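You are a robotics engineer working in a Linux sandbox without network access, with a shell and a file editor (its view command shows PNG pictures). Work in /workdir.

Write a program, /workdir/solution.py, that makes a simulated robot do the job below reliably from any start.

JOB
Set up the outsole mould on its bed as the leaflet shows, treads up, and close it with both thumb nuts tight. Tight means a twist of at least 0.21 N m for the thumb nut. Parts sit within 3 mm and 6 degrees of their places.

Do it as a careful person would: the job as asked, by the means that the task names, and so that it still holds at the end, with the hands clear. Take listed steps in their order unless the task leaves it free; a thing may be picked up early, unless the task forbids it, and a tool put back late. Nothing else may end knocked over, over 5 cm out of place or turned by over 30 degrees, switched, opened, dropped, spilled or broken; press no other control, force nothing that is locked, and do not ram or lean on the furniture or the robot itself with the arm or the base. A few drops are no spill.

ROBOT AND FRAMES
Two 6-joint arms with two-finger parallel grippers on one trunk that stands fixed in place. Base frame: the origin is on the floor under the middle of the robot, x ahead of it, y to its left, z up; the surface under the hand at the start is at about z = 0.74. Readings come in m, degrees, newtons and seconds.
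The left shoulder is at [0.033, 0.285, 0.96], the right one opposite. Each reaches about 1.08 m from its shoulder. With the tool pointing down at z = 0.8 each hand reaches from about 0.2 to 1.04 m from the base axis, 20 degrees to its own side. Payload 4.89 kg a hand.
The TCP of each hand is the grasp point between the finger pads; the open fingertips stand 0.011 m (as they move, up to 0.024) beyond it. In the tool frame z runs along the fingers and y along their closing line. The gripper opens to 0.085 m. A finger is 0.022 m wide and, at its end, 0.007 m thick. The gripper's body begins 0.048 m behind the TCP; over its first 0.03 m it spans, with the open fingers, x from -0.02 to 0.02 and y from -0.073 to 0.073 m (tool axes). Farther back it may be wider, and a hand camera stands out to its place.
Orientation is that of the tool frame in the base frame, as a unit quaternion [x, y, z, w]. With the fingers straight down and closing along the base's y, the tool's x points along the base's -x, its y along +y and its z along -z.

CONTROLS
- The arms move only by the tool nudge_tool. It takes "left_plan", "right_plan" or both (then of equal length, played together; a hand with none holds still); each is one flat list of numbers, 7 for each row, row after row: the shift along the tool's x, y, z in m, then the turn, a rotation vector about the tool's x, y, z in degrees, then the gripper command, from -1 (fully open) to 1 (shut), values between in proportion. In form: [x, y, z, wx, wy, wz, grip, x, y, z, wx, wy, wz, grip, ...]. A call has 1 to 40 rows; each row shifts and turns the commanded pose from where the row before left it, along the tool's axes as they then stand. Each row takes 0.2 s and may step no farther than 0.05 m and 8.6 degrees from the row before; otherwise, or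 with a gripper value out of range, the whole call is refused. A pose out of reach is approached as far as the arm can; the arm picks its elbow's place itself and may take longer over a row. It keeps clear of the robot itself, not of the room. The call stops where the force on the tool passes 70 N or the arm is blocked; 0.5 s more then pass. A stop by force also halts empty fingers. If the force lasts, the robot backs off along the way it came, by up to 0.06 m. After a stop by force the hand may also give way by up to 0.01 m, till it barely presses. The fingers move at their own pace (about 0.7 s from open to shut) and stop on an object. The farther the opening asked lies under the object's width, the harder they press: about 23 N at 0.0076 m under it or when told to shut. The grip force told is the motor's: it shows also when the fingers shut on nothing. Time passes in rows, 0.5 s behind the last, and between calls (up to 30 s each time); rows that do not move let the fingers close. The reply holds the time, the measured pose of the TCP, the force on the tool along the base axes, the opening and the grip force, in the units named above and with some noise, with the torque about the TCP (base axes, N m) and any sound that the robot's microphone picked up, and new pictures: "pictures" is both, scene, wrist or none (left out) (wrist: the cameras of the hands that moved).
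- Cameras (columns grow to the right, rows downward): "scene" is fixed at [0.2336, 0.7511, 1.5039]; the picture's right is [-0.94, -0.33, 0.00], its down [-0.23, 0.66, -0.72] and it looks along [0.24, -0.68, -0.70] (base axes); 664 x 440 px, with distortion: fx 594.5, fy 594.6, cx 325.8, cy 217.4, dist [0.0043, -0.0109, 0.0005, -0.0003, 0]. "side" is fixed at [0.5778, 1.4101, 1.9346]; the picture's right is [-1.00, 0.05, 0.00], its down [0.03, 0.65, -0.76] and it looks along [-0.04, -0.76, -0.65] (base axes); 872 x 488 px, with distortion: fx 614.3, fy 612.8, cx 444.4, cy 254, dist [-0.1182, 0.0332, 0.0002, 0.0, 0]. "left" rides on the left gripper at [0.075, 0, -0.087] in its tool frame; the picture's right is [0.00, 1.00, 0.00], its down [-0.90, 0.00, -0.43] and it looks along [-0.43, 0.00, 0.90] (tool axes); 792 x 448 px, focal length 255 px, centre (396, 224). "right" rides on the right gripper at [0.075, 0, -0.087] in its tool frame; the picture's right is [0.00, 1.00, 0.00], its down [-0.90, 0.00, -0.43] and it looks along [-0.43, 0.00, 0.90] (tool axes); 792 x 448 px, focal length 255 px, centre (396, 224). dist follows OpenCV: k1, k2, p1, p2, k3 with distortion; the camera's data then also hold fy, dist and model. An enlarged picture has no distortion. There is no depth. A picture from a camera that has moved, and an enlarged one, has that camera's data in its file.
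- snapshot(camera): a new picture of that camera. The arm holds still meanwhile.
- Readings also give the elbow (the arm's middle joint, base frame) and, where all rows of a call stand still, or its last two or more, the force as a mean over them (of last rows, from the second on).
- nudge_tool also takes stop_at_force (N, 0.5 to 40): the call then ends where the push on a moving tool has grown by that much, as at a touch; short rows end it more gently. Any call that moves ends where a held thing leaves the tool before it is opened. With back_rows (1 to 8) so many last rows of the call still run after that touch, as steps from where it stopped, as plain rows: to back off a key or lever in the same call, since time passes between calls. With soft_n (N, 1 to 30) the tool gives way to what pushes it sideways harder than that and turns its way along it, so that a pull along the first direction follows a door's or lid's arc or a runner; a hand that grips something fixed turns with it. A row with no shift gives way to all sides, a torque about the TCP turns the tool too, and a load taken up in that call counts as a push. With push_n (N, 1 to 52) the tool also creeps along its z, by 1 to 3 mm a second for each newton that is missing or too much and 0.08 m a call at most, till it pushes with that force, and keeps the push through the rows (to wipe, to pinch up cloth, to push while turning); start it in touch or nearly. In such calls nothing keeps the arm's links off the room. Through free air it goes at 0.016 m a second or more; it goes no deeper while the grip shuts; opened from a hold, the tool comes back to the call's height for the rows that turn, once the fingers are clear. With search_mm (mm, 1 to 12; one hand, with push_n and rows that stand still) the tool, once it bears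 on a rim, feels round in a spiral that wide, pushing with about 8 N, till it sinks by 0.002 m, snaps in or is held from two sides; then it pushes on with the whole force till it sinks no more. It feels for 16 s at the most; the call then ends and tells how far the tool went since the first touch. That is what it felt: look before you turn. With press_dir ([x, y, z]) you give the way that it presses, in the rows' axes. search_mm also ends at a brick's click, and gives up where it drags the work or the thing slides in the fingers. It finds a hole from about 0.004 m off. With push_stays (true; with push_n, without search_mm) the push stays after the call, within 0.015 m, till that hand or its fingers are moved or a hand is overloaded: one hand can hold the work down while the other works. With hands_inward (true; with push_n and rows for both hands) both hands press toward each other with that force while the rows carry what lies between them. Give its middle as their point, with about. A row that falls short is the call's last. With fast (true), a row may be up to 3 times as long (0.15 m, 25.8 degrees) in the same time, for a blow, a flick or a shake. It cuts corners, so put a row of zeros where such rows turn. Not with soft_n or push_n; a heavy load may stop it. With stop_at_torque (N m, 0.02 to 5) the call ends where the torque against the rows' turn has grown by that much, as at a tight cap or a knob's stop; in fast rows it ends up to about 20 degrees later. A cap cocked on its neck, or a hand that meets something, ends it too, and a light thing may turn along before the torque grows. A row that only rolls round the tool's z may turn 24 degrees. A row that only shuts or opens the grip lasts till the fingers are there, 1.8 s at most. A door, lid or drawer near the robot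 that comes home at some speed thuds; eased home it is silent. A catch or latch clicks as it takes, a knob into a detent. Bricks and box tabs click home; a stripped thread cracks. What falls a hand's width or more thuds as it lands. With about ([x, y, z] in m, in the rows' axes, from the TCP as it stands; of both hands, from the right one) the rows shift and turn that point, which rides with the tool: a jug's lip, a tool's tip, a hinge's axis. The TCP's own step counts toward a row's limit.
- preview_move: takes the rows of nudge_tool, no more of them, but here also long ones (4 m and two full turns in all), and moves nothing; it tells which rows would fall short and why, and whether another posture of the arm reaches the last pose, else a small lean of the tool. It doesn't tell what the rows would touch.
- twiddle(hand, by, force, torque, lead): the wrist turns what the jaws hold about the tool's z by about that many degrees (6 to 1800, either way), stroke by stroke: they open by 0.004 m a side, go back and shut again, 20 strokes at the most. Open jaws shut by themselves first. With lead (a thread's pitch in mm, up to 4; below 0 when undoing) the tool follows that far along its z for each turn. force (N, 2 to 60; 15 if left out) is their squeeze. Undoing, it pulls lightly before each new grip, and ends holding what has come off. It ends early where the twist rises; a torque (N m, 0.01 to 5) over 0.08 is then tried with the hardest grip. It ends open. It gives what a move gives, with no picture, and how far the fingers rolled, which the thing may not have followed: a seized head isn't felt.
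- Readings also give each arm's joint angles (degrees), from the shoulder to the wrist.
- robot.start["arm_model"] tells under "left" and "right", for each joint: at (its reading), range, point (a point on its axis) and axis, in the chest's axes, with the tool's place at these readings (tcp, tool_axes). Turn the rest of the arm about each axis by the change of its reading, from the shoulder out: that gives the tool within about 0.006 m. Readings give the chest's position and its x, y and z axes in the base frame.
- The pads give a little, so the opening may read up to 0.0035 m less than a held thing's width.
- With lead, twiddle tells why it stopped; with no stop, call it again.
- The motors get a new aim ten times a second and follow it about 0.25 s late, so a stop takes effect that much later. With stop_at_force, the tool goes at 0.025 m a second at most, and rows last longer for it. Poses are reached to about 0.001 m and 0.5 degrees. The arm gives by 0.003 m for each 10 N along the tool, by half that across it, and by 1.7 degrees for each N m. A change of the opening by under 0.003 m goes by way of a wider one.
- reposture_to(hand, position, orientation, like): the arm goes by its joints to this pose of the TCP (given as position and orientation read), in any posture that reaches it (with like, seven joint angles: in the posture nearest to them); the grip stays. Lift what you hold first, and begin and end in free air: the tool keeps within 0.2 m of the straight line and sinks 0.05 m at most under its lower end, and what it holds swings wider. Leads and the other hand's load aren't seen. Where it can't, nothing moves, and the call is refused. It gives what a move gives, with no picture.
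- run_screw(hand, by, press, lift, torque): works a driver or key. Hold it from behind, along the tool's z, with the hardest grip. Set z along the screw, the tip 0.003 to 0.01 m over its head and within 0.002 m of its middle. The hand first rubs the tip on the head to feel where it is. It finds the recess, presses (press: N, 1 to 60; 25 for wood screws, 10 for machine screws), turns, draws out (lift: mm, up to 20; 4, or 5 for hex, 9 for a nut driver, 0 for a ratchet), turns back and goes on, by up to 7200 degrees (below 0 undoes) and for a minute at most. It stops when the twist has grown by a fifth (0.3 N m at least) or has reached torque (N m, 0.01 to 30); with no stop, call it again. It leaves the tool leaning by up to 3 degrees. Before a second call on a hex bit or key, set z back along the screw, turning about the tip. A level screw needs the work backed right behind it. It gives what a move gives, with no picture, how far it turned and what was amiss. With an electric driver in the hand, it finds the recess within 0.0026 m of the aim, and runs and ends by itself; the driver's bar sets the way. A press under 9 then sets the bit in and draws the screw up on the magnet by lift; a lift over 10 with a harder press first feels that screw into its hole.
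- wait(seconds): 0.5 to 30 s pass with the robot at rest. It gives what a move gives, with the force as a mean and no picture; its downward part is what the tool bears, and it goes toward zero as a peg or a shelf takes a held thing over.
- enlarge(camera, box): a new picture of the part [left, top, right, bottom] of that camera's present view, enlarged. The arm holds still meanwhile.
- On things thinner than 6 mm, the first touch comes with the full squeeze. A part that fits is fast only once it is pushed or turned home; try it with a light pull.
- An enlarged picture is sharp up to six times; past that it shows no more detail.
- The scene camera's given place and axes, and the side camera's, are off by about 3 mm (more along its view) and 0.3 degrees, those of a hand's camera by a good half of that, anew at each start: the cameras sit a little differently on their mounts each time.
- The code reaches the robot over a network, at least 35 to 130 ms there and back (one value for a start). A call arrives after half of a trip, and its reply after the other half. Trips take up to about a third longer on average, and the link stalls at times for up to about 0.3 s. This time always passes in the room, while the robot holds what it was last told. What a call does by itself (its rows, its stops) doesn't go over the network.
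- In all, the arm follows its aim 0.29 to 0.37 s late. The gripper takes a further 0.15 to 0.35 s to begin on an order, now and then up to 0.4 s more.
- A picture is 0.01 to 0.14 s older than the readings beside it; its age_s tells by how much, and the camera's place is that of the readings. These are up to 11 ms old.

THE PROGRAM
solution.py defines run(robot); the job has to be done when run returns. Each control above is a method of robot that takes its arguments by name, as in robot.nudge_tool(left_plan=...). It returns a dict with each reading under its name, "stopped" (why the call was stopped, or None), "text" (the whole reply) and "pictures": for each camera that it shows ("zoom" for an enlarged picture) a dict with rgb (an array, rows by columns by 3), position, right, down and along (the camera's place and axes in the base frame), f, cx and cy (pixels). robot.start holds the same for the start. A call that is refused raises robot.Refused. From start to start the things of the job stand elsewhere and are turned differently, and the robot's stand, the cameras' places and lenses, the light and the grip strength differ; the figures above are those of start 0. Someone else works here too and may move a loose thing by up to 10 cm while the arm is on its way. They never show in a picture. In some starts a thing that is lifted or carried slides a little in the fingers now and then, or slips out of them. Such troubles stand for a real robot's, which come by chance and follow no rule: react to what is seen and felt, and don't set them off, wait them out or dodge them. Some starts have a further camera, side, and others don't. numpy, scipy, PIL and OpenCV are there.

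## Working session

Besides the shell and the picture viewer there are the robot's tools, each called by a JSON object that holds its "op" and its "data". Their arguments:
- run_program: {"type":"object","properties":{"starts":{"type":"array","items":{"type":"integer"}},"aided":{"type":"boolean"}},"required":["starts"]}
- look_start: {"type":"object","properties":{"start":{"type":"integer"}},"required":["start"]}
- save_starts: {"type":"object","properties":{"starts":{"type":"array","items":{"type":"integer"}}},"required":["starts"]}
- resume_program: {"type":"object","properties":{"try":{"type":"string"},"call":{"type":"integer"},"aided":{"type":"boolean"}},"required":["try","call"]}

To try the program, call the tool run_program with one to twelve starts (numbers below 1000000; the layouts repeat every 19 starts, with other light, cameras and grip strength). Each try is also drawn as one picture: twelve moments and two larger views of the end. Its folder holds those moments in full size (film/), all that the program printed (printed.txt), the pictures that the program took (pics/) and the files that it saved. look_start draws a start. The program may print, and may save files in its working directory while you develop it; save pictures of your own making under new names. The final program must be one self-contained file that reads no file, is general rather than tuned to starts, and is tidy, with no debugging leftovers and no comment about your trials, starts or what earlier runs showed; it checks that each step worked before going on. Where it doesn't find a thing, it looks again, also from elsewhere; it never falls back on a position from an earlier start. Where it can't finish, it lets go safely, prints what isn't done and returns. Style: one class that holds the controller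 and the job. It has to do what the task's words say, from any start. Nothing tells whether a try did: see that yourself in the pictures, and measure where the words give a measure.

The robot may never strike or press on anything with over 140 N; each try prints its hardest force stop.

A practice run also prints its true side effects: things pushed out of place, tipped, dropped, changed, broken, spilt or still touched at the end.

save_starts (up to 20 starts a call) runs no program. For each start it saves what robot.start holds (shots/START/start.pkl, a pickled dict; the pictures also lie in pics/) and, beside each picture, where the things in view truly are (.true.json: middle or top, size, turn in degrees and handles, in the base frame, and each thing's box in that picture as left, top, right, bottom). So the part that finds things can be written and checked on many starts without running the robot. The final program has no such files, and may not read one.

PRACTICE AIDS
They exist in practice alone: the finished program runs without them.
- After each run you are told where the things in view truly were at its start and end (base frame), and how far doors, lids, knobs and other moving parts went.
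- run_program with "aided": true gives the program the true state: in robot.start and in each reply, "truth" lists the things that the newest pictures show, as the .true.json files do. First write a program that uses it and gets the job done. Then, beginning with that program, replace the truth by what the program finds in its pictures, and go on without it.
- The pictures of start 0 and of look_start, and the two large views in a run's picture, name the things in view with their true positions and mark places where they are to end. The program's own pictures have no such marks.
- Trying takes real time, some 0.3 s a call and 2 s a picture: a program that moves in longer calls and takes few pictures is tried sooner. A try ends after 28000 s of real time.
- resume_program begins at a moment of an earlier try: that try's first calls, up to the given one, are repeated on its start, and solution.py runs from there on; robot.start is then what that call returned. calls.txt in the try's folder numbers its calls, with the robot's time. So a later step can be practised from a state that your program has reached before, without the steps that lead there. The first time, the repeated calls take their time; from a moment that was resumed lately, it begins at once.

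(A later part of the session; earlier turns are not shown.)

View /tmp/a.png

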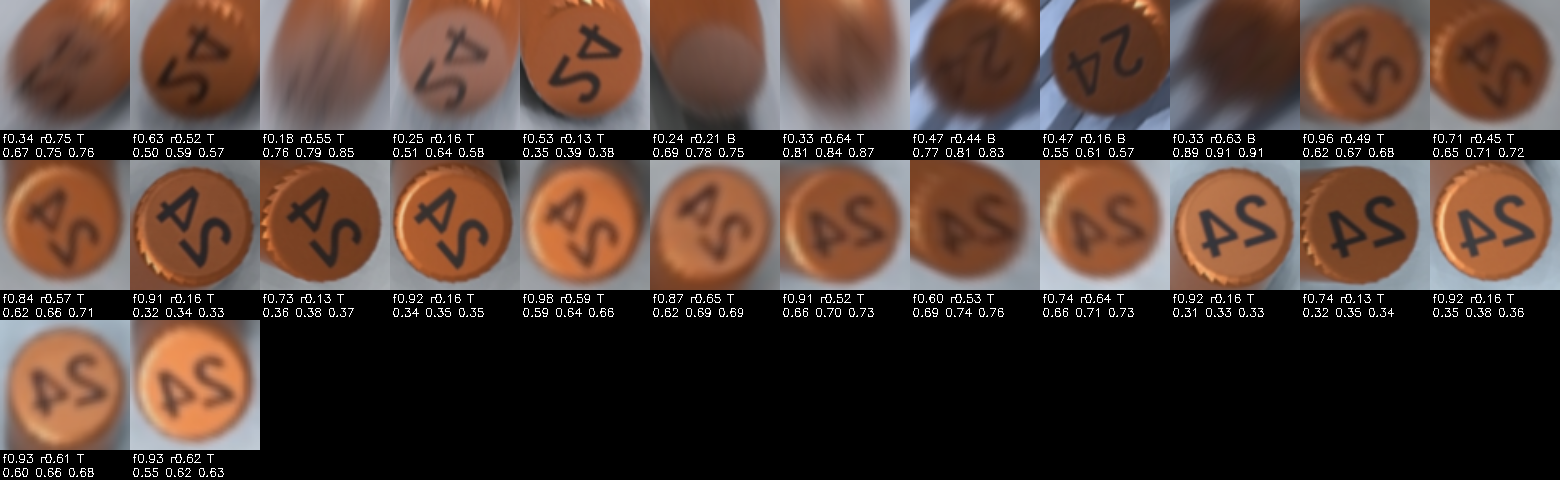

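```bash
cd /workdir; wc -l src/*; cat src/a_geometry.py src/b_shapes.py
```

```text
   76 src/a_geometry.py
  256 src/b_shapes.py
  150 src/c_robot.py
  283 src/d_vision.py
  633 src/e_setter.py
 1398 total
"""Sets up the outsole mould as its leaflet shows and closes it with both thumb nuts.

The hand cameras are calibrated on the bed. Parts are found, and measured on the table, in the
fingers and in their places, by fitting their edges to pictures. Poses are 4 x 4 matrices in the
base frame, in metres; the drawings of the parts are in millimetres.
"""
import re
from collections import Counter
from contextlib import suppress
from functools import lru_cache
from itertools import compress, islice, product
from types import SimpleNamespace as Record

import cv2
import numpy as np
from scipy.fft import fft2, ifft2
from scipy.interpolate import splev, splprep
from scipy.optimize import linprog
from scipy.spatial.transform import Rotation

MM = 1e-3
UP = np.array([0.0, 0.0, 1.0])
FLAT = 1e3


# ---------------------------------------------------------------- poses

def pose(position=(0, 0, 0), turn=(0, 0, 0)):
    """A pose from a position and a rotation vector in degrees."""
    matrix = np.eye(4)
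    matrix[:3, :3] = cv2.Rodrigues(np.radians(np.array(turn, float)))[0]
    matrix[:3, 3] = position
    return matrix


def spin(degrees):
    return pose(turn=(0, 0, degrees))


def raised(matrix, height):
    return pose((0, 0, height)) @ matrix


def inverse(matrix):
    return np.linalg.inv(matrix)


def apply(matrix, points):
    return np.asarray(points) @ matrix[:3, :3].T + matrix[:3, 3]


def unit(vectors):
    return vectors / (np.linalg.norm(vectors, axis=-1, keepdims=True) + 1e-12)


def turn_of(matrix):
    return Rotation.from_matrix(matrix[:3, :3]).as_rotvec(degrees=True)


def angle_between(a, b):
    return np.degrees(np.arccos(np.clip(unit(a) @ unit(b), -1, 1)))


def lean_of(matrix):
    return angle_between(matrix[:3, 2], UP)


def apart(a, b):
    return np.linalg.norm(a[:3, 3] - b[:3, 3])


def screw(step):
    """The pose for a small step: three shifts in metres, three turns in radians."""
    return pose(step[:3], np.degrees(step[3:]))


# ---------------------------------------------------------------- drawings of the parts

def circle(radius, x=0.0, y=0.0):
    angle = np.linspace(0, 2 * np.pi, 48, endpoint=False)
    return np.c_[x + radius * np.cos(angle), y + radius * np.sin(angle)]


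def box(x0, x1, y0, y1):
    return np.array([(x0, y0), (x1, y0), (x1, y1), (x0, y1)], float)


def along(outline, spacing):
    """Evenly spaced points of a counter-clockwise outline, and its outward normals there."""
    loop = np.vstack([outline, outline[:1]])
    run = np.r_[0, np.cumsum(np.linalg.norm(np.diff(loop, axis=0), axis=1))]
    count = max(16, int(run[-1] / spacing))
    at = (np.arange(count) + 0.5) * run[-1] / count
    before, points, after = (np.c_[np.interp(at + d, run, loop[:, 0]), np.interp(at + d, run, loop[:, 1])]
                             for d in (-0.3, 0, 0.3))
    return points, unit(after - before)[:, ::-1] * (1, -1)


def sole(inset):
    """The outline of the bed's pocket (heel at -x), shrunk by inset."""
    knots = [(83.9, 3.8), (82, 15), (74, 26.1), (58, 33.6), (38, 36), (18, 33.9), (-6, 29.6), (-18, 28.7),
             (-42, 29.9), (-62, 26.2), (-76, 17.5), (-83.1, 0), (-76, -17.5), (-62, -26.1), (-42, -29.7),
             (-18, -28.6), (-6, -29.5), (18, -33.6), (28, -34.4), (48, -31.7), (67, -23.8), (80, -12.3),
             (83.9, 3.8)]
    curve = splprep(np.array(knots).T, s=0, per=True)[0]
    points, normals = along(np.array(splev(np.linspace(0, 1, 400, endpoint=False), curve)).T, 0.5)
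    return points - inset * normals


def edge_rows(points, normals, z, face, flare, shade, soft=False):
    """Edge samples: point, normal within the face, the face's side (+-z), how much the wall behind the edge
    flares out, +1 or -1 if the edge is known to get lighter or darker along the normal, and whether it is soft."""
    return np.c_[points, np.full(len(points), z), normals, np.tile((face, flare, shade, soft), (len(points), 1))]


def rim(outline, z, face=1, shade=0, spacing=2.0, flare=0.0):
    return edge_rows(*along(outline, spacing), z, face, flare, shade)


def shoulder(outline, z, face, flare):
    """The soft edge between a wall and its chamfer, which shows only in outline."""
    return edge_rows(*along(outline, 1.2), z, face, flare, 0, soft=True)


def mark(outline, z, face=1, shade=0, spacing=2.0):
    """An edge within a face, which shows only from that side."""
    return rim(outline, z, face, shade, spacing, FLAT)


def tread(outline):
    """Both edges of the dark wavy ribs within the outline of an insert."""
    y = np.arange(-36, 36, 2.0)
    phase = 2 * np.pi * (y + 0.15) / 23.3
    normals = unit(np.c_[np.ones_like(y), -2.1 * 2 * np.pi / 23.3 * np.cos(phase)])
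    rows = np.vstack([edge_rows(np.c_[x + 2.1 * np.sin(phase) + 1.39 * side, y], side * normals, 15.5, 1, FLAT, 1)
                      for x in np.delete(-79.85 + 7.2 * np.arange(23), (7, 15)) for side in (-1, 1)])
    depth = np.array([cv2.pointPolygonTest(outline.astype(np.float32), tuple(row[:2]), True) for row in rows])
    return rows[(depth > 3) & (np.hypot(*(rows[:, :2] - BUTTON_HOLE).T) > 12.5)]


def make_shape(name, prisms, edges=(), barrels=(), grips=(), colour=None, patches=(), origin=(0, 0), seat=0.0):
    """A shape about its own origin, which lies at origin and height seat in the bed's frame.

    prisms: (outline, foot, top) that make up its body; barrels: (radius, foot, top) of a round part;
    grips: (x, y, direction of closing, width, depth below the top); patches: spots that show its colour.
    """
    shift = np.array([*origin, 0.0])
    solids, hull = [], []
    for outline, foot, top in prisms:
        outline = outline - shift[:2]
        corner = outline.min(0) - 40
        inside = np.ones(np.ceil((outline.max(0) + 40 - corner) * 2).astype(int)[::-1], np.uint8)
        cv2.fillPoly(inside, [np.round((outline - corner) * 2).astype(np.int32)], 0)
        solids.append(Record(corner=corner * MM, foot=foot * MM, top=top * MM,
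                             distance=cv2.distanceTransform(inside, cv2.DIST_L2, 5) * 0.5 * MM))
        points = along(outline, 8)[0]
        hull += [np.c_[points, np.full(len(points), z)] * MM for z in (foot, top)]
    rows, top = np.vstack(edges) if edges else np.zeros((0, 9)), max(prism[2] for prism in prisms)
    return Record(name=name, solids=solids, hull=np.vstack(hull), colour=colour,
                  size=np.linalg.norm(np.vstack(hull), axis=1).max(), height=top * MM,
                  points=(rows[:, :3] - shift) * MM, normals=np.c_[rows[:, 3:5], np.zeros(len(rows))],
                  face=rows[:, 5], flare=rows[:, 6], shade=rows[:, 7], soft=rows[:, 8] > 0,
                  barrels=np.array(barrels) * MM, round=len(barrels) > 0, home=pose(np.array([*origin, seat]) * MM),
                  patches=(np.reshape(patches, (-1, 3)) - shift) * MM,
                  grips=[Record(point=(np.array([x, y, top - depth / 2]) - shift) * MM, bite=depth / 2 * MM,
                                closing=spin(direction)[:3, 0], width=width * MM)
                         for x, y, direction, width, depth in grips])


def make_insert(name, x0, x1, grips, holes=()):
    outline = sole(1.6)
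    outline = outline[(outline[:, 0] >= x0) & (outline[:, 0] <= x1)]
    edges = [tread(outline), rim(outline, 14.6), rim(outline, 0.4, -1, spacing=4)]
    edges += [mark(hole, z, face) for hole in holes for z, face in ((15, 1), (0, -1))]
    return make_shape(name, [(outline, 0, 16)], edges, grips=grips, colour="steel", origin=((x0 + x1) / 2, 0),
                      patches=[(x, y, 15) for x, y in circle(15, (x0 + x1) / 2)[::3]], seat=BED_TOP - POCKET)


def make_ring(name, side, colour):
    inner = sole(0)
    inner = inner[inner[:, 1] * side > 0.5]
    inner = inner[np.argsort(-np.arctan2(inner[:, 1] * side, inner[:, 0]))]
    outer = np.array([(99.6, 0.4), (99.6, 57), (95, 61.6), (-95, 61.6), (-99.6, 57), (-99.6, 0.4)]) * (1, side)
    outline = np.vstack([inner, outer])[::side]
    edges = [rim(outline, 19.8, spacing=3), rim(outline, 0.3, -1, spacing=8)]
    edges += [mark(circle(7, x, 47 * side), 20) for x in (-78, 78)]
    grips = [(-11, 45.3 * side, 90, 33.4, 7.5), (36, 48.3 * side, 90, 27.5, 7.5), (-44, 45.5 * side, 90, 33, 7.5)]
    return make_shape(name, [(outline, 0, 20)], edges, grips=grips, colour=colour, origin=(0, 31 * side),
                      patches=[(x, 50 * side, 20) for x in range(-60, 61, 20)], seat=BED_TOP)


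def make_lid():
    quarter = np.array([(135.6, 6), (132.5, 14.5), (124, 17.6), (99.6, 17.6), (99.6, 57), (95, 61.6)])
    half = np.vstack([quarter, quarter[::-1] * (-1, 1)])
    outline, handle = np.vstack([half, -half]), box(-22, 34, -10, 10)
    holes = [circle(7.15, *at) for at in PIN_HOLES] + [circle(5.8, *at) for at in STUDS]
    edges = [rim(outline, 6.8, spacing=5), rim(handle, 32.3), mark(circle(6.8, *SPRUE_HOLE), 7, spacing=0.7)]
    edges += [mark(hole, 7) for hole in holes]
    return make_shape("lid", [(outline, 0, 7), (handle, 7, 33)], edges, seat=BED_TOP + 20, colour="black",
                      grips=[(2, 0, 90, 20, 20), (6, 0, 0, 56, 20)], patches=[(x, 0, 33) for x in (-14, 6, 26)])


def make_round(name, barrels, edges, depth, colour, patch_radius):
    radius, bottom, top = barrels[0]
    return make_shape(name, [(circle(r), foot, top) for r, foot, top in barrels], edges, barrels,
                      [(0, 0, direction, 2 * radius, depth) for direction in range(0, 180, 15)], colour,
                      [(x, y, z) for x, y in circle(patch_radius)[::8] for z in np.linspace(bottom + 2, top - 2, 3)])


def make_bed():
    plate, chamfer = box(-145, 145, -75, 75), 0.8
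    edges = [rim(plate, BED_TOP - chamfer, shade=1, spacing=6), mark(sole(0.3), BED_TOP - chamfer, shade=1, spacing=4)]
    edges += [mark(circle(6.8, *at), BED_TOP - chamfer, shade=1) for at in PIN_HOLES]
    edges += [mark(circle(3, *at), STUD_TOP, shade=-1) for at in STUDS]
    bolts = [(circle(5, x, y), 0, BED_TOP + 3) for x in (-135, 135) for y in (-63, 63)]
    studs = [(circle(4, *at), 0, STUD_TOP) for at in STUDS]
    return make_shape("bed", [(plate, 0, BED_TOP)] + studs + bolts, edges)


TABLE = 0.74
BED_TOP, STUD_TOP, POCKET, PIN_DEPTH = 25, 64.8, 6, 12
PIN_HOLES = [(-78, 47), (78, 47), (-78, -47), (78, -47)]
STUDS = [(-118, 0), (118, 0)]
BUTTON_HOLE, SPRUE_HOLE = (-0.9, 0), (-60, 0)

BED = make_bed()
HEEL = make_insert("heel insert", -81.6, -29.2, [(-55.3, 0, 0, 52, 8), (-41, 0, 90, 56.6, 8)])
ARCH = make_insert("arch insert", -28.3, 26.8, [(-16, 0, 90, 56.5, 8), (-0.7, 0, 0, 55, 8)],
                   [circle(8.6, *BUTTON_HOLE)])
TOE = make_insert("toe insert", 27.5, 82.4, [(55, 3, 0, 54.7, 8), (38, 0.8, 84, 67.5, 8)])
BLUE_RING = make_ring("blue side ring", 1, "blue")
YELLOW_RING = make_ring("yellow side ring", -1, "yellow")
LID = make_lid()
BUTTON = make_round("size button", [(7.5, 0, 19)], [rim(circle(7.4), 18.6), rim(circle(7.4), 0.7, -1)],
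                    8, "orange", 5.5)
PIN = make_round("guide pin", [(5.95, 3.6, 42.4), (4.2, 0, 46)],
                 [rim(circle(4.2), 45.6, flare=0.6), shoulder(circle(5.9), 42.4, 1, 0.6),
                  rim(circle(4.2), 0.4, -1, flare=0.6), shoulder(circle(5.9), 3.6, -1, 0.6)], 22, "steel", 2)
BUSH = make_round("sprue bush", [(11, 7, 19), (6, 0, 7)],
                  [rim(circle(10.8), 18.8), mark(circle(5), 19), rim(circle(10.9), 7.2, -1), mark(circle(5.5), 0, -1)],
                  9.5, "yellow", 8)
NUT = make_round("thumb nut", [(14.7, 5, 16), (9, 0, 5)],
                 [rim(circle(14.6), 15.7), mark(circle(4.4), 16), rim(circle(14.6), 5.3, -1),
                  mark(circle(9), 0, -1), mark(circle(4.4), 0, -1)], 10, "black", 10)

# Bounds on a colour's tint: its lightness, red against green and red against blue.
COLOURS = {"steel": ((-1.3, -0.25, -0.6), (9, 0.2, 0.35)), "black": ((-9, -0.3, -0.6), (-0.55, 0.25, 0.3)),
           "blue": ((-9, -9, -9), (9, 0, -0.25)), "yellow": ((-9, -0.2, 0.15), (9, 0.37, 9)),
           "orange": ((-9, 0.3, 0.3), (9, 9, 9))}


def make_seat(shape, at=(0, 0), height=0, entry=0, drop=0, thread=0, on=None):
    """A part's place, on the bed or on another part. Entry is how far above it the part first engages. The last
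    of the way may be a drop, where the fingers cannot follow, or a thread."""
    return Record(shape=shape, pose=pose(np.array([*at, height]) * MM) @ shape.home, entry=entry * MM,
                  drop=drop * MM, thread=thread * MM, on=on)


# The steps of the leaflet, in its order.
SEATS = ([make_seat(HEEL, entry=POCKET), make_seat(TOE, entry=POCKET), make_seat(ARCH, entry=16),
          make_seat(BUTTON, BUTTON_HOLE, BED_TOP - POCKET, entry=16, drop=7, on=ARCH)]
         + [make_seat(PIN, at, BED_TOP - PIN_DEPTH, entry=PIN_DEPTH) for at in PIN_HOLES]
         + [make_seat(ring, entry=46 - PIN_DEPTH) for ring in (BLUE_RING, YELLOW_RING)]
         + [make_seat(LID, entry=21), make_seat(BUSH, SPRUE_HOLE, BED_TOP + 20, entry=7, on=LID)]
         + [make_seat(NUT, at, BED_TOP + 27, entry=STUD_TOP - BED_TOP - 27, thread=8) for at in STUDS])
THREAD_PITCH, TIGHT, TWIST = 1.25, 0.21, 0.4

# What stands fixed at the station, in the bed's frame, and the walls behind it and at its toe end.
FIXTURES = [(make_shape("pin rack", [(box(180, 438, 20, 62), 0, 16)]), np.eye(4)),
            (make_shape("trial outsoles", [(box(350, 535, 205, 390), 0, 10)]), np.eye(4)),
            (make_shape("leaflet", [(np.array([(190, 0), (410, 0), (410, 275), (360, 275), (190, 35)], float), -165, 345)]),
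             pose(turn=np.full(3, 120 / np.sqrt(3))))]
SIDE_WALL, BACK_WALL, TABLE_FRONT = 0.6, 0.42, -0.385


def distance_to(shape, matrix, points):
    """How far each point is from the body of the shape at that pose; 0 inside."""
    local = apply(inverse(matrix), points)
    nearest = np.full(local.shape[:-1], np.inf)
    for solid in shape.solids:
        cell = (local[..., :2] - solid.corner) / (0.5 * MM)
        index = np.clip(cell.round(), 0, np.array(solid.distance.shape[::-1]) - 1).astype(int)
        beyond = np.maximum(np.linalg.norm(cell - index, axis=-1) - 1, 0) * 0.5 * MM
        over = np.maximum(0, np.maximum(local[..., 2] - solid.top, solid.foot - local[..., 2]))
        nearest = np.minimum(nearest, np.hypot(solid.distance[index[..., 1], index[..., 0]] + beyond, over))
    return nearest


def resting(shape, tilt):
    """The pose of the shape on the table at the origin, tipped by that angle."""
    matrix = pose(turn=(tilt, 0, 0))
    return raised(matrix, TABLE - apply(matrix, shape.hull)[:, 2].min())


def rests(shape):
    """The ways in which the shape can lie on the table: upright, on its side and, if it is stepped, reversed."""
    tilts = (0, 90, -90, 180) if shape in (BUSH, NUT) else (0, 90) if shape.round else (0,)
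    return [resting(shape, tilt) for tilt in tilts]


def reversed_ends(shape, matrix):
    """The pose of a round shape turned end for end, with its main barrel in the same place."""
    return matrix @ pose((0, 0, shape.barrels[0][1:].sum()), (180, 0, 0))


def attitudes(shape, matrix):
    """Poses about the same middle: slightly turned and, for a round shape, pointing in all directions."""
    centre, turns = middle(shape, matrix), np.vstack([np.zeros(3), np.eye(3), -np.eye(3)])
    poses = [pose(centre, turn * (20 if shape.round else 8)) @ pose(-centre) @ matrix for turn in turns]
    if shape.round:
        ways = [(0, 0), (0, 180)] + [(yaw, 90) for yaw in range(0, 360, 30)]
        poses += [pose(centre, (0, 0, yaw)) @ pose(turn=(tilt, 0, 0)) @ pose((0, 0, -shape.height / 2))
                  for yaw, tilt in ways] + [reversed_ends(shape, matrix)]
    return poses


def settled(shape, matrix, things):
    """The pose in which the shape would rest, at that spot, on the table and on the things."""
    hull, centre = apply(matrix, np.vstack([shape.hull, shape.hull * (0.6, 0.6, 1)])), middle(shape, matrix)
    heights = TABLE + np.arange(0.5, 80, 1.5) * MM
    columns = hull[:, None] * (1, 1, 0) + heights[:, None] * UP
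    ground = np.max([(distance_to(other, at, columns) == 0) * heights for other, at in things], axis=(0, 2))
    arms = hull - centre
    lift, *tilt = linprog((1, 0, 0), -np.c_[np.ones(len(arms)), arms[:, 1], -arms[:, 0]],
                          hull[:, 2] - np.maximum(ground, TABLE), bounds=[(-1, 1), (-0.5, 0.5), (-0.5, 0.5)]).x
    return pose(centre + lift * UP, (*np.degrees(np.arctan(tilt)), 0)) @ pose(-centre) @ matrix


def middle(shape, matrix):
    return apply(matrix, (0, 0, shape.height / 2))
```

```bash
cd /workdir; cat src/c_robot.py
```

```text
# ---------------------------------------------------------------- the hand and the arm

OPEN, RELEASE, FINGER_CORNER = 0.085, 0.01, 0.0093
FINGERS_DOWN = pose(turn=(0, 180, 0))
CAMERA_MOUNT = pose((0.075, 0, -0.0873), (0, -25.5, 0)) @ spin(90)
SIDE = {"left": 1, "right": -1}
ARM_BASE = np.array([0.06, 0.42, 0.96])
WRIST_RADIUS, ROLL_RANGE, MOST_LEAN = 0.06, 168, 52
WAITING_PLACE = np.array([0.33, 0.39, 1.0])
WAITING_HAND = make_shape("waiting hand", [(box(-110, 110, -85, 85), -20, 450)])

# Views of the bed as (yaw, pitch, distance, shift aside), and spots to survey as (aside, ahead) of the bed.
CALIBRATION_VIEWS = [(0, 0, 0.31, 0), (0, -25, 0.21, 0.05), (-50, 10, 0.24, -0.12), (-100, 0, 0.19, 0.03),
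                     (-20, 0, 0.2, 0.14), (55, -15, 0.3, -0.08), (110, 0, 0.22, 0.06)]
SURVEY_SPOTS = [(0.12, y) for y in (0.22, 0.07, -0.08, -0.23)] + [(0.36, y) for y in (-0.23, -0.08, 0.07, 0.22)]
THREE_SIDES = [(-0.07, 0), (0, -30), (0.07, 0)]

# Heights above the table at which a fallen part may lie.
LEVELS = (0, 0.012, 0.024, 0.036, 0.05)
RETRIES, NUT_VISITS = 6, 8


def fingertip(opening):
    """How far the fingertips stand beyond the TCP; they swing forward as they close."""
    return np.sqrt(0.05715 ** 2 - (opening / 2 - 0.0053) ** 2) - 0.0326


@lru_cache(maxsize=None)
def hand_spheres(opening):
    """Spheres (x, y, z, radius in the tool frame) that fill the hand at that opening."""
    half, tip = opening / 2 / MM, fingertip(opening) / MM
    finger = [(x, half + 3.6, tip - z, 3.6) for x in (-7.7, -3.9, 0, 3.9, 7.7) for z in (3.4, 8, 14, 20, 27, 34)]
    finger += [(x, half + 9, tip - z, 5) for x in (-3.5, 3.5) for z in (11, 18, 26, 34)]
    finger += [(x, half + y, tip - 47, 9) for x in (-9, 0, 9) for y in (7, 22)]
    finger += [(x, (1 - t) * (half + 22) + t * 61, (1 - t) * (tip - 47) - t * 72, 12) for x in (-6, 6)
               for t in (0.33, 0.67, 1)]
    finger.append((0, 18, -70, 22))
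    body = [(0, 0, z, 40) for z in (-100, -130, -165, -200)] + [(0, 0, -250, 52)]
    cameras = [(81, 0, -99, 22), (52, 0, -113, 14), (-42, 0, -92, 20), (-42, 0, -112, 20)]
    return np.vstack([finger, np.array(finger) * (1, -1, 1, 1), body, cameras]) * MM


def arm_posture(hand, tools):
    """For tool poses (n x 4 x 4): the reach that is left, the last joint's angle and the wrist's spheres."""
    base = ARM_BASE * (1, SIDE[hand], 1)
    wrist = tools[:, :3, 3] - 0.242 * tools[:, :3, 2] - base
    span = np.maximum(np.hypot(wrist[:, 0], wrist[:, 1]), 0.135)
    heading = np.arctan2(wrist[:, 1], wrist[:, 0]) + SIDE[hand] * np.arcsin(0.134 / span)
    across = np.c_[-np.sin(heading), np.cos(heading), np.zeros(len(heading))]
    ahead = unit(np.cross(tools[:, :3, 2], across))
    knuckle = wrist - 0.1 * ahead
    stretch = np.linalg.norm(knuckle + SIDE[hand] * 0.134 * across, axis=1)
    roll = np.degrees(np.arctan2((tools[:, :3, 1] * ahead).sum(1), -(tools[:, :3, 0] * ahead).sum(1)))
    centres = np.stack([knuckle + SIDE[hand] * out * across for out in (0, 0.075, 0.147)], 1) + base
    return np.minimum(0.817 - stretch, stretch - 0.17), roll, centres


def tool_pose(position, yaw=0.0, pitch=0.0):
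    """Fingers down, turned by yaw about the vertical and leaning by pitch about their closing line."""
    return pose(position, (0, 0, yaw)) @ pose(turn=(0, pitch, 0)) @ FINGERS_DOWN


def viewpoint(point, yaw, pitch, distance, aside=0.0):
    """The tool pose whose camera has the point that far off, and clear of the fingers in its picture."""
    within = CAMERA_MOUNT[:3, 3] + distance * unit(np.array([-0.18, 0, 1])) + (0, aside, 0)
    return tool_pose(point, yaw, pitch) @ pose(-within)


def grasps(shape, matrix):
    """Ways to grip the shape where it lies: the tool's pose, the width gripped and how unwelcome the way is."""
    if shape.round and lean_of(matrix) > 10:
        yield from corner_grasps(shape, matrix)
    matrix = reversed_ends(shape, matrix) if shape.round and lean_of(matrix) > 170 else matrix
    grips = [(apply(matrix, grip.point), matrix[:3, :3] @ grip.closing, grip.width, grip.bite,
              0.4 * rank * (not shape.round)) for rank, grip in enumerate(shape.grips)]
    if shape.round and lean_of(matrix) > 10:
        (point, _, width, bite, _), centre, axis = grips[0], middle(shape, matrix), matrix[:3, 2]
        points = [point, centre, 2 * centre - point] if shape is PIN else [point]
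        grips = [(point, unit(np.cross(UP, axis)), width, bite, 0) for point in points]
        grips.append((centre, axis, shape.height, 0.005, 1))
    slants = [(pitch, 0) for pitch in (0, 15, -15, 30, -30, 45, -45)] + [(0, 0.006), (0, -0.006)] * shape.round
    floor = max(TABLE, apply(matrix, shape.hull)[:, 2].min())
    for (point, closing, width, bite, cost), sense, (pitch, aside) in product(grips, (1, -1), slants):
        if abs(closing[2]) < 0.6:
            tool = frame_at(point, sense * closing, np.cross(unit(np.cross(UP, closing)), closing))
            tool = tool @ pose(turn=(0, pitch, 0)) @ pose((aside, 0, bite - fingertip(width)))
            lowest = lowest_point(tool, hand_spheres(width))
            for lift in {max(0, floor + clearance - lowest) for clearance in (0.0015, 0.003, 0.0045)}:
                yield raised(tool, lift), width, cost + (abs(pitch) / 15) ** 1.5 + 0.5 * (lift + abs(aside)) / MM


def corner_grasps(shape, matrix):
    """Diagonal grasps on a round part that has tipped over. The fingers stay clear of the table both when the part
    lies on its side and when it stands on the far end, so they can give it a quarter turn."""
    radius, width = shape.barrels[0][0], shape.grips[0].width
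    if lean_of(matrix) > 170:
        ends = equivalents(shape, matrix @ pose((0, 0, shape.height), (180, 0, 0)))
    else:
        ends = [matrix, reversed_ends(shape, matrix)][:1 + (shape is PIN)]
        ends = [frame_at(end[:3, 3], unit(np.cross(end[:3, 2], UP)), end[:3, 2]) for end in ends]
    tip = pose((FINGER_CORNER - radius, 0, max(FINGER_CORNER, shape.height - 0.02)), (0, -135, 0))
    for end, roll in product(ends, (0, 180)):
        yield end @ tip @ spin(roll) @ pose((0, 0, -fingertip(width))), width, 2.0


def frame_at(point, y_axis, z_axis):
    matrix = pose(point)
    matrix[:3, :3] = np.c_[np.cross(y_axis, z_axis), y_axis, z_axis]
    return matrix


def lowest_point(tool, spheres):
    return (apply(tool, spheres[:, :3])[:, 2] - spheres[:, 3]).min()


def equivalents(shape, matrix):
    """All poses in which the shape fills the same place."""
    poses = [matrix @ spin(angle) for angle in (range(0, 360, 15) if shape.round else [0])]
    return poses + [reversed_ends(shape, at) for at in poses if shape is PIN]


def is_coaxial(grasp):
    """Whether rolling the tool turns the gripped part about its own axis."""
    return lean_of(grasp.hold) > 176 and np.hypot(*grasp.hold[:2, 3]) < 0.003


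def leanings(grasp, matrix):
    """The equivalent poses of a gripped part, and how far the fingers lean from the vertical in each."""
    poses = np.array(equivalents(grasp.part.shape, matrix))
    return poses, np.degrees(np.arccos(np.clip(-(poses @ inverse(grasp.hold))[:, 2, 2], -1, 1)))


def yaw_and_lean(tool):
    """The tool's turn about its fingers, and the rotation vector by which they then lean from the vertical."""
    upright = tool @ FINGERS_DOWN
    yaw = np.degrees(np.arctan2(upright[1, 0] - upright[0, 1], upright[0, 0] + upright[1, 1]))
    return yaw, turn_of(upright @ spin(-yaw))


def glide(start, goal, extra_turn=0.0, step=0.04, step_degrees=8.0):
    """Tool poses on the straight line from start to goal, with a gentle start and stop."""
    (yaw0, lean0), (yaw1, lean1) = yaw_and_lean(start), yaw_and_lean(goal)
    sweep, tilt = (yaw1 - yaw0 + 180) % 360 - 180 + extra_turn, np.linalg.norm(lean1 - lean0)
    need = max(apart(start, goal) / step, np.hypot(abs(sweep) + 0.4 * tilt, tilt) / step_degrees)
    count = int(np.ceil(need)) + (2 if need > 0.5 else 0)
    pace = np.minimum(np.minimum(np.arange(1, count + 1), np.arange(count, 0, -1)), 3)
    return [pose(start[:3, 3] + t * (goal[:3, 3] - start[:3, 3]), lean0 + t * (lean1 - lean0))
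            @ spin(yaw0 + t * sweep) @ FINGERS_DOWN for t in np.cumsum(pace) / pace.sum()]
```

```bash
cd /workdir; cat src/d_vision.py
```

```text
# ---------------------------------------------------------------- pictures

def project(view, points):
    local = apply(inverse(view.camera), points)
    return local[..., :2] / np.maximum(local[..., 2:], 1e-3) * view.f + view.centre


def in_frame(view, pixels, border=3):
    return ((pixels > border) & (pixels < np.array(view.rgb.shape[1::-1]) - 1 - border)).all(-1)


def sample(view, pixels, blur):
    """Colours at the pixels (rows x columns x 2) of the picture, smoothed over about blur pixels."""
    level = max(0, int(round(2 * np.log2(max(blur, 0.1) / 0.8))))
    if level not in view.blurred:
        view.blurred[level] = cv2.GaussianBlur(view.rgb.astype(np.float32), (0, 0), 0.8 * 2 ** (level / 2))
    return cv2.remap(view.blurred[level], pixels.astype(np.float32), None, cv2.INTER_LINEAR,
                     borderMode=cv2.BORDER_REPLICATE)


def behind_hand(view, points):
    """Which points the camera's own hand hides."""
    spheres = hand_spheres(view.opening)
    spheres = spheres[spheres[:, 2] > -0.08]
    centres = apply(view.tool, spheres[:, :3]) - view.camera[:3, 3]
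    rays = points - view.camera[:3, 3]
    depth = unit(rays) @ centres.T
    hits = (centres ** 2).sum(1) - depth ** 2 < (spheres[:, 3] + 0.8 * MM) ** 2
    return (hits & (depth < np.linalg.norm(rays, axis=1)[:, None] + 3 * MM)).any(1)


def behind_things(view, points):
    """Which points the things that are known to stand in the view hide."""
    rays = points[:, None] + np.array([[1.5], [4], [8], [16], [30]]) * MM * unit(view.camera[:3, 3] - points)[:, None]
    hidden = np.zeros(len(points), bool)
    for shape, matrix in view.things:
        hidden |= (distance_to(shape, matrix, rays) == 0).any(1)
    return hidden


def visible_edges(shape, matrix, eye):
    """Points of the edges that show from eye, the directions across and along them, and their shades."""
    local_eye = apply(inverse(matrix), eye)
    to_eye = local_eye - shape.points
    face, wall = to_eye[:, 2] * shape.face, (to_eye * shape.normals).sum(1)
    flared = wall + shape.flare * face
    shows = np.where(shape.soft, wall * flared < 0, (face > 0) | (flared > 0))
    points, normals, shade = shape.points[shows], shape.normals[shows], shape.shade[shows]
    tangents = np.cross(UP, normals)
    for radius, foot, top in shape.barrels[:1]:
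        off_axis = np.hypot(*local_eye[:2])
        if off_axis < 0.15 * abs(local_eye[2]):
            continue
        heights = np.arange(foot + MM, top, 2 * MM)
        for side in (-1, 1):
            angle = np.arctan2(local_eye[1], local_eye[0]) + side * np.arccos(radius / off_axis)
            outward = np.tile((np.cos(angle), np.sin(angle), 0), (len(heights), 1))
            points = np.vstack([points, radius * outward + heights[:, None] * UP])
            normals, tangents = np.vstack([normals, outward]), np.vstack([tangents, 0 * outward + UP])
            shade = np.r_[shade, 0 * heights]
    across = unit(np.cross(points - local_eye, tangents))
    across *= np.where((across * normals).sum(1) < 0, -1, 1)[:, None]
    return apply(matrix, points), across @ matrix[:3, :3].T, tangents @ matrix[:3, :3].T, shade


def find_edges(view, shape, matrix, reach):
    """Looks up to reach to either side of each visible edge point for the edge in the picture.

    Gives the points, the directions looked along, the offsets found (nan for none) and the shades.
    """
    eye = view.camera[:3, 3]
    points, across, tangents, shade = visible_edges(shape, matrix, eye)
    keep = in_frame(view, project(view, points), 5) & ~behind_hand(view, points) & ~behind_things(view, points)
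    points, across, tangents, shade = points[keep], across[keep], tangents[keep], shade[keep]
    if not len(points):
        return points, across, shade, shade
    pixel = np.mean((points - eye) @ view.camera[:3, 2]) / view.f
    reach = max(reach, 1.5 * pixel)
    step = max(reach / 10, pixel / 2)
    offsets = np.arange(-int(reach / step) - 2, int(reach / step) + 3) * step
    line = points[:, None] + offsets[:, None] * across[:, None]
    shift = max(0.4 * MM, pixel) * tangents[:, None]
    before, middle, after = (sample(view, project(view, line + k * shift), step / pixel) for k in (-1, 0, 1))
    profile = (before + middle + after) / 3
    slope = profile[:, 2:] - profile[:, :-2]
    strength = np.where(shade[:, None] == 0, np.linalg.norm(slope, axis=2) / np.sqrt(3), shade[:, None] * slope.mean(2))
    peaks = (strength[:, 1:-1] >= strength[:, :-2]) & (strength[:, 1:-1] > strength[:, 2:])
    nearness = np.exp(-0.5 * (offsets[2:-2] / reach) ** 2)
    best = np.argmax(peaks * np.maximum(strength[:, 1:-1], 0) * nearness, axis=1)
    row = np.arange(len(best))
    low, peak, high = (strength[row, best + k] for k in range(3))
    offset = offsets[best + 2] + step * np.clip((high - low) / (2 * (2 * peak - low - high) + 1e-6), -0.5, 0.5)
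    lengthwise = np.linalg.norm((after - before)[row, best + 2], axis=1) / np.sqrt(3) / np.linalg.norm(shift[0])
    found = peaks[row, best] & (peak > 2.5) & (lengthwise < 0.6 * peak / step)
    return points, across, np.where(found, offset, np.nan), shade


def lever(points, across, frame):
    """How much a step of the frame, in its own axes, moves each point along its direction."""
    local, direction = apply(inverse(frame), points), across @ frame[:3, :3]
    return np.c_[direction, np.cross(local, direction)]


def robust_step(matrix, offsets, scale, spread, so_far):
    """Solves matrix @ step = offsets despite outliers; so_far + step is held to within about spread."""
    step = np.zeros(matrix.shape[1])
    for widen in (4, 2, 1, 1):
        weights = 1 / (1 + ((offsets - matrix @ step) / (widen * scale)) ** 2) / (0.6 * MM) ** 2
        step = np.linalg.solve((matrix.T * weights) @ matrix + np.diag(spread ** -2.0),
                               (matrix.T * weights) @ offsets - so_far / spread ** 2)
    return step


def spread_of(shifts, turns):
    return np.r_[np.array(shifts) * MM, np.radians(turns)]


# How far a part may be from where it is thought to be: on a level support, anywhere, and in the fingers.
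RESTING, FREE = spread_of((20, 20, 0.01), (0.01, 0.01, 30)), spread_of((4, 4, 3), (5, 5, 10))
GRIPPED, SUNK = spread_of((0.5, 0.5, 0.3), (0.3, 0.5, 0.5)), spread_of((0.1, 0.7, 1.5), (0.1, 0.2, 0.2))
SWUNG = spread_of((2, 0.5, 2), (0.5, 4, 0.5))
SEATED = spread_of((2, 2, 2), (2, 2, 2))
WIDE = (6, 4, 3, 2, 1.2, 0.8)


def fit(views, shape, matrix, spread=RESTING, axes=np.eye(4), reaches=(3, 2, 1.2, 0.8)):
    """Moves the pose, by about spread along and about the given axes, until its edges meet the pictures'."""
    frame = axes.copy()
    frame[:3, 3] = middle(shape, matrix)
    within, moved = inverse(frame) @ matrix, np.zeros(6)
    for reach in np.array(reaches) * MM:
        points, across, offsets, _ = map(np.concatenate, zip(*(find_edges(view, shape, frame @ within, reach)
                                                               for view in views)))
        found = np.isfinite(offsets)
        step = robust_step(lever(points[found], across[found], frame), offsets[found], reach / 4, spread, moved)
        frame, moved = frame @ screw(step), moved + step
    return frame @ within @ spin(-turn_of(inverse(matrix) @ frame @ within)[2] * shape.round)


def calibrate(views, bed):
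    """The pose of the bed, and the place of each camera on its hand, that fit all these views of the bed."""
    mounts, moved = dict.fromkeys(SIDE, CAMERA_MOUNT), np.zeros(18)
    spread = np.r_[spread_of((20, 20, 5), (0.01, 0.01, 10)), np.tile(spread_of((2, 2, 4), (0.3, 0.3, 0.3)), 2)]
    for reach in np.array((6, 4, 3, 2, 1.2, 0.8, 0.8)) * MM:
        rows, offsets = [], []
        for view in views:
            view.camera = view.tool @ mounts[view.hand]
            points, across, offset, _ = find_edges(view, BED, bed, reach)
            levers = [lever(points, across, bed)]
            levers += [-lever(points, across, view.camera) * (hand == view.hand) for hand in SIDE]
            rows.append(np.hstack(levers)[np.isfinite(offset)])
            offsets.append(offset[np.isfinite(offset)])
        step = robust_step(np.vstack(rows), np.concatenate(offsets), reach / 4, spread, moved)
        bed, moved = bed @ screw(step[:6]), moved + step
        mounts = {hand: mounts[hand] @ screw(own) for hand, own in zip(SIDE, step[6:].reshape(2, 6))}
    return bed, mounts


def edges_met(views, shape, matrix):
    """For each edge point in the views: whether the picture has an edge there, its direction and its shade."""
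    _, across, offsets, shade = map(np.concatenate, zip(*(find_edges(view, shape, matrix, 1.5 * MM) for view in views)))
    enough = len(offsets) >= 0.2 * len(shape.points)
    return enough & (np.abs(np.nan_to_num(offsets, nan=1.0)) < 0.6 * MM), across, shade


def agreement(views, shape, matrix):
    """From 0 to 1, how much of the shape at that pose the pictures show."""
    met, _, shade = edges_met(views, shape, matrix)
    groups = [group for group in (shade == 0, shade != 0) if group.sum() > 0.1 * len(met)]
    return float(np.mean([met[group].mean() for group in groups] or 0))


def agreement_all_round(views, shape, matrix):
    """Like agreement, but edges of every direction count alike, so that no straight edge passes for a part."""
    met, across, _ = edges_met(views, shape, matrix)
    x, y = matrix[:2, 2 if shape.round else 0]
    sector = np.round((np.arctan2(across[:, 1], across[:, 0]) - np.arctan2(y, x)) / (np.pi / 4)) % 8
    return float(np.mean([met[sector == k].sum() / ((sector == k).sum() + 1) for k in range(8)]))


def number_shows(views, button):
    """Above 0 if the views show the dark size number on the button's top end, below 0 if that end is blank."""
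    face = apply(button, [(x * MM, y * MM, BUTTON.height) for radius in (1, 2, 3, 4, 5) for x, y in circle(radius)])
    evidence = 0.0
    for view in views:
        facing = unit(view.camera[:3, 3] - face.mean(0)) @ button[:3, 2]
        dark, light = np.percentile(sample(view, project(view, face)[None], 1)[0, :, 0], (10, 80))
        evidence += facing * (facing > 0.15) * (1 if dark < 0.62 * light else -1)
    return evidence


def right_way_round(views, shape, matrix):
    """Tells the ends of a plain cylinder apart: a button's top has the number, a pin's is the higher one."""
    if shape is BUTTON:
        return max(matrix, reversed_ends(shape, matrix), key=lambda at: number_shows(views, at))
    return reversed_ends(shape, matrix) if shape is PIN and lean_of(matrix) > 90 else matrix


def in_fingers(view, shape, held):
    """How well a held part shows, and its pose: as it was gripped, or else sunk or swung between the pads."""
    views, tool, pads = [view], view.tool, view.tool @ pose((0, 0, 0.012))
    gripped = fit(views, shape, held, GRIPPED, tool)
    doubts = [(gripped, 0.05 * abs((middle(shape, gripped) - middle(shape, held)) @ tool[:3, 0]) / MM)]
    for sink in (0.003, 0.006, 0.009):
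        doubts.append((fit(views, shape, raised(held, -sink), SUNK, spin(yaw_and_lean(tool)[0])), 0.06))
    for sink, swing in product((0, 0.004), (0, -6, 6, -14, 14)):
        guess = raised(pads @ pose(turn=(0, swing, 0)) @ inverse(pads) @ held, -sink)
        doubts.append((fit(views, shape, guess, SWUNG, tool), 0.28 if shape.round else 0.13))
    return max(((agreement(views, shape, at) - doubt, at) for at, doubt in doubts), key=lambda rival: rival[0])


def showing(views, shape, matrix):
    """The views that have a good part of the shape in their frame."""
    return [view for view in views if in_frame(view, project(view, apply(matrix, shape.hull))).mean() > 0.3]


def has_colour(views, shape, matrix):
    """Whether the shape's colour shows at that pose, judged against each picture's usual level."""
    ratios = []
    for view in views:
        pixels = project(view, apply(matrix, shape.patches))
        usual = np.percentile(view.rgb[::8, ::8], 70, axis=(0, 1))
        ratios += list((sample(view, pixels[None], 1)[0][in_frame(view, pixels)] + 5) / (usual + 5))
    if not ratios:
        return False
    red, green, blue = np.log(np.median(ratios, axis=0))
    tint, (low, high) = np.array([(red + green + blue) / 3, red - green, red - blue]), COLOURS[shape.colour]
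    return bool((tint > low).all() and (tint < high).all())


def gradient_field(views, height, corner, cells, cell):
    """Directions of the edges on a level plane as complex numbers: with their sense, and doubled without."""
    x, y = np.meshgrid(*(corner[k] + np.arange(cells[k]) * cell for k in (0, 1)))
    grid = np.dstack([x, y, np.full(x.shape, height)])
    signed, unsigned, total = np.zeros(x.shape, np.complex64), np.zeros(x.shape, np.complex64), 1e-6
    for view in views:
        pixels = project(view, grid)
        drop = view.camera[2, 3] - height
        colours = sample(view, pixels, 0.5 * cell * view.f / drop)
        slope = cv2.Sobel(colours, cv2.CV_32F, 1, 0, scale=0.25) + 1j * cv2.Sobel(colours, cv2.CV_32F, 0, 1, scale=0.25)
        grey, doubled = slope.mean(2), (slope ** 2).mean(2)
        weight = in_frame(view, pixels) * (drop / np.linalg.norm(grid - view.camera[:3, 3], axis=2)) ** 3
        signed += weight * grey / (np.abs(grey) + 6)
        unsigned += weight * doubled / (np.abs(doubled) + 36)
        total = total + weight
    return signed / total, unsigned / total


def candidates(views, shape, rest, area, count):
    """The likeliest poses of the shape, lying as in rest but anywhere in the area (x0, y0, x1, y1)."""
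    cell = (1 if shape.size < 0.06 else 2) * MM
    points, across, _, shade = visible_edges(shape, rest, rest[:3, 3] + 100 * UP)
    height = np.percentile(points[:, 2], 70)
    level = np.abs(points[:, 2] - height) < 4 * MM
    spots, normals = ((v[level, 0] + 1j * v[level, 1]) for v in (points - rest[:3, 3], across))
    shade = shade[level]
    half = int(np.abs(spots).max() / cell) + 2
    corner = np.array(area[:2]) - half * cell
    cells = [cv2.getOptimalDFTSize(int(extent / cell) + 2 * half) for extent in np.subtract(area[2:], area[:2])]
    spectra = [fft2(field) for field in gradient_field(views, height, corner, cells, cell)]
    groups = [(spectrum, members, power) for spectrum, members, power in zip(spectra, (shade != 0, shade == 0), (1, 2))
              if members.any()]
    sweep = 360 if not shape.round else 1 if abs(rest[2, 2]) > 0.99 else 180
    best, best_yaw = np.zeros(cells[::-1]), np.zeros(cells[::-1])
    for yaw in np.arange(0, sweep, min(10, np.degrees(2.2 / half))):
        turned = np.exp(1j * np.radians(yaw))
        column, row = (np.round(part(spots * turned / cell)).astype(int) for part in (np.real, np.imag))
        product = 0
        for spectrum, members, power in groups:
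            template = np.zeros(cells[::-1], np.complex64)
            values = (normals * turned) ** power * np.where(shade == 0, 1, shade)
            np.add.at(template, (row[members], column[members]), values[members] / members.sum())
            product = product + spectrum * np.conj(fft2(template)) / len(groups)
        score = ifft2(product).real
        best_yaw, best = np.where(score > best, yaw, best_yaw), np.maximum(score, best)
    best[:half], best[-half:], best[:, :half], best[:, -half:] = 0, 0, 0, 0
    rows, columns = np.nonzero((best > 0.1) & (best == cv2.dilate(best, np.ones((7, 7), np.uint8))))
    order = np.argsort(-best[rows, columns])[:count]
    flat = pose((*-rest[:2, 3], 0)) @ rest
    return [pose((*(corner + cell * np.array([c, r])), 0), (0, 0, best_yaw[r, c])) @ flat
            for r, c in zip(rows[order], columns[order])]
```

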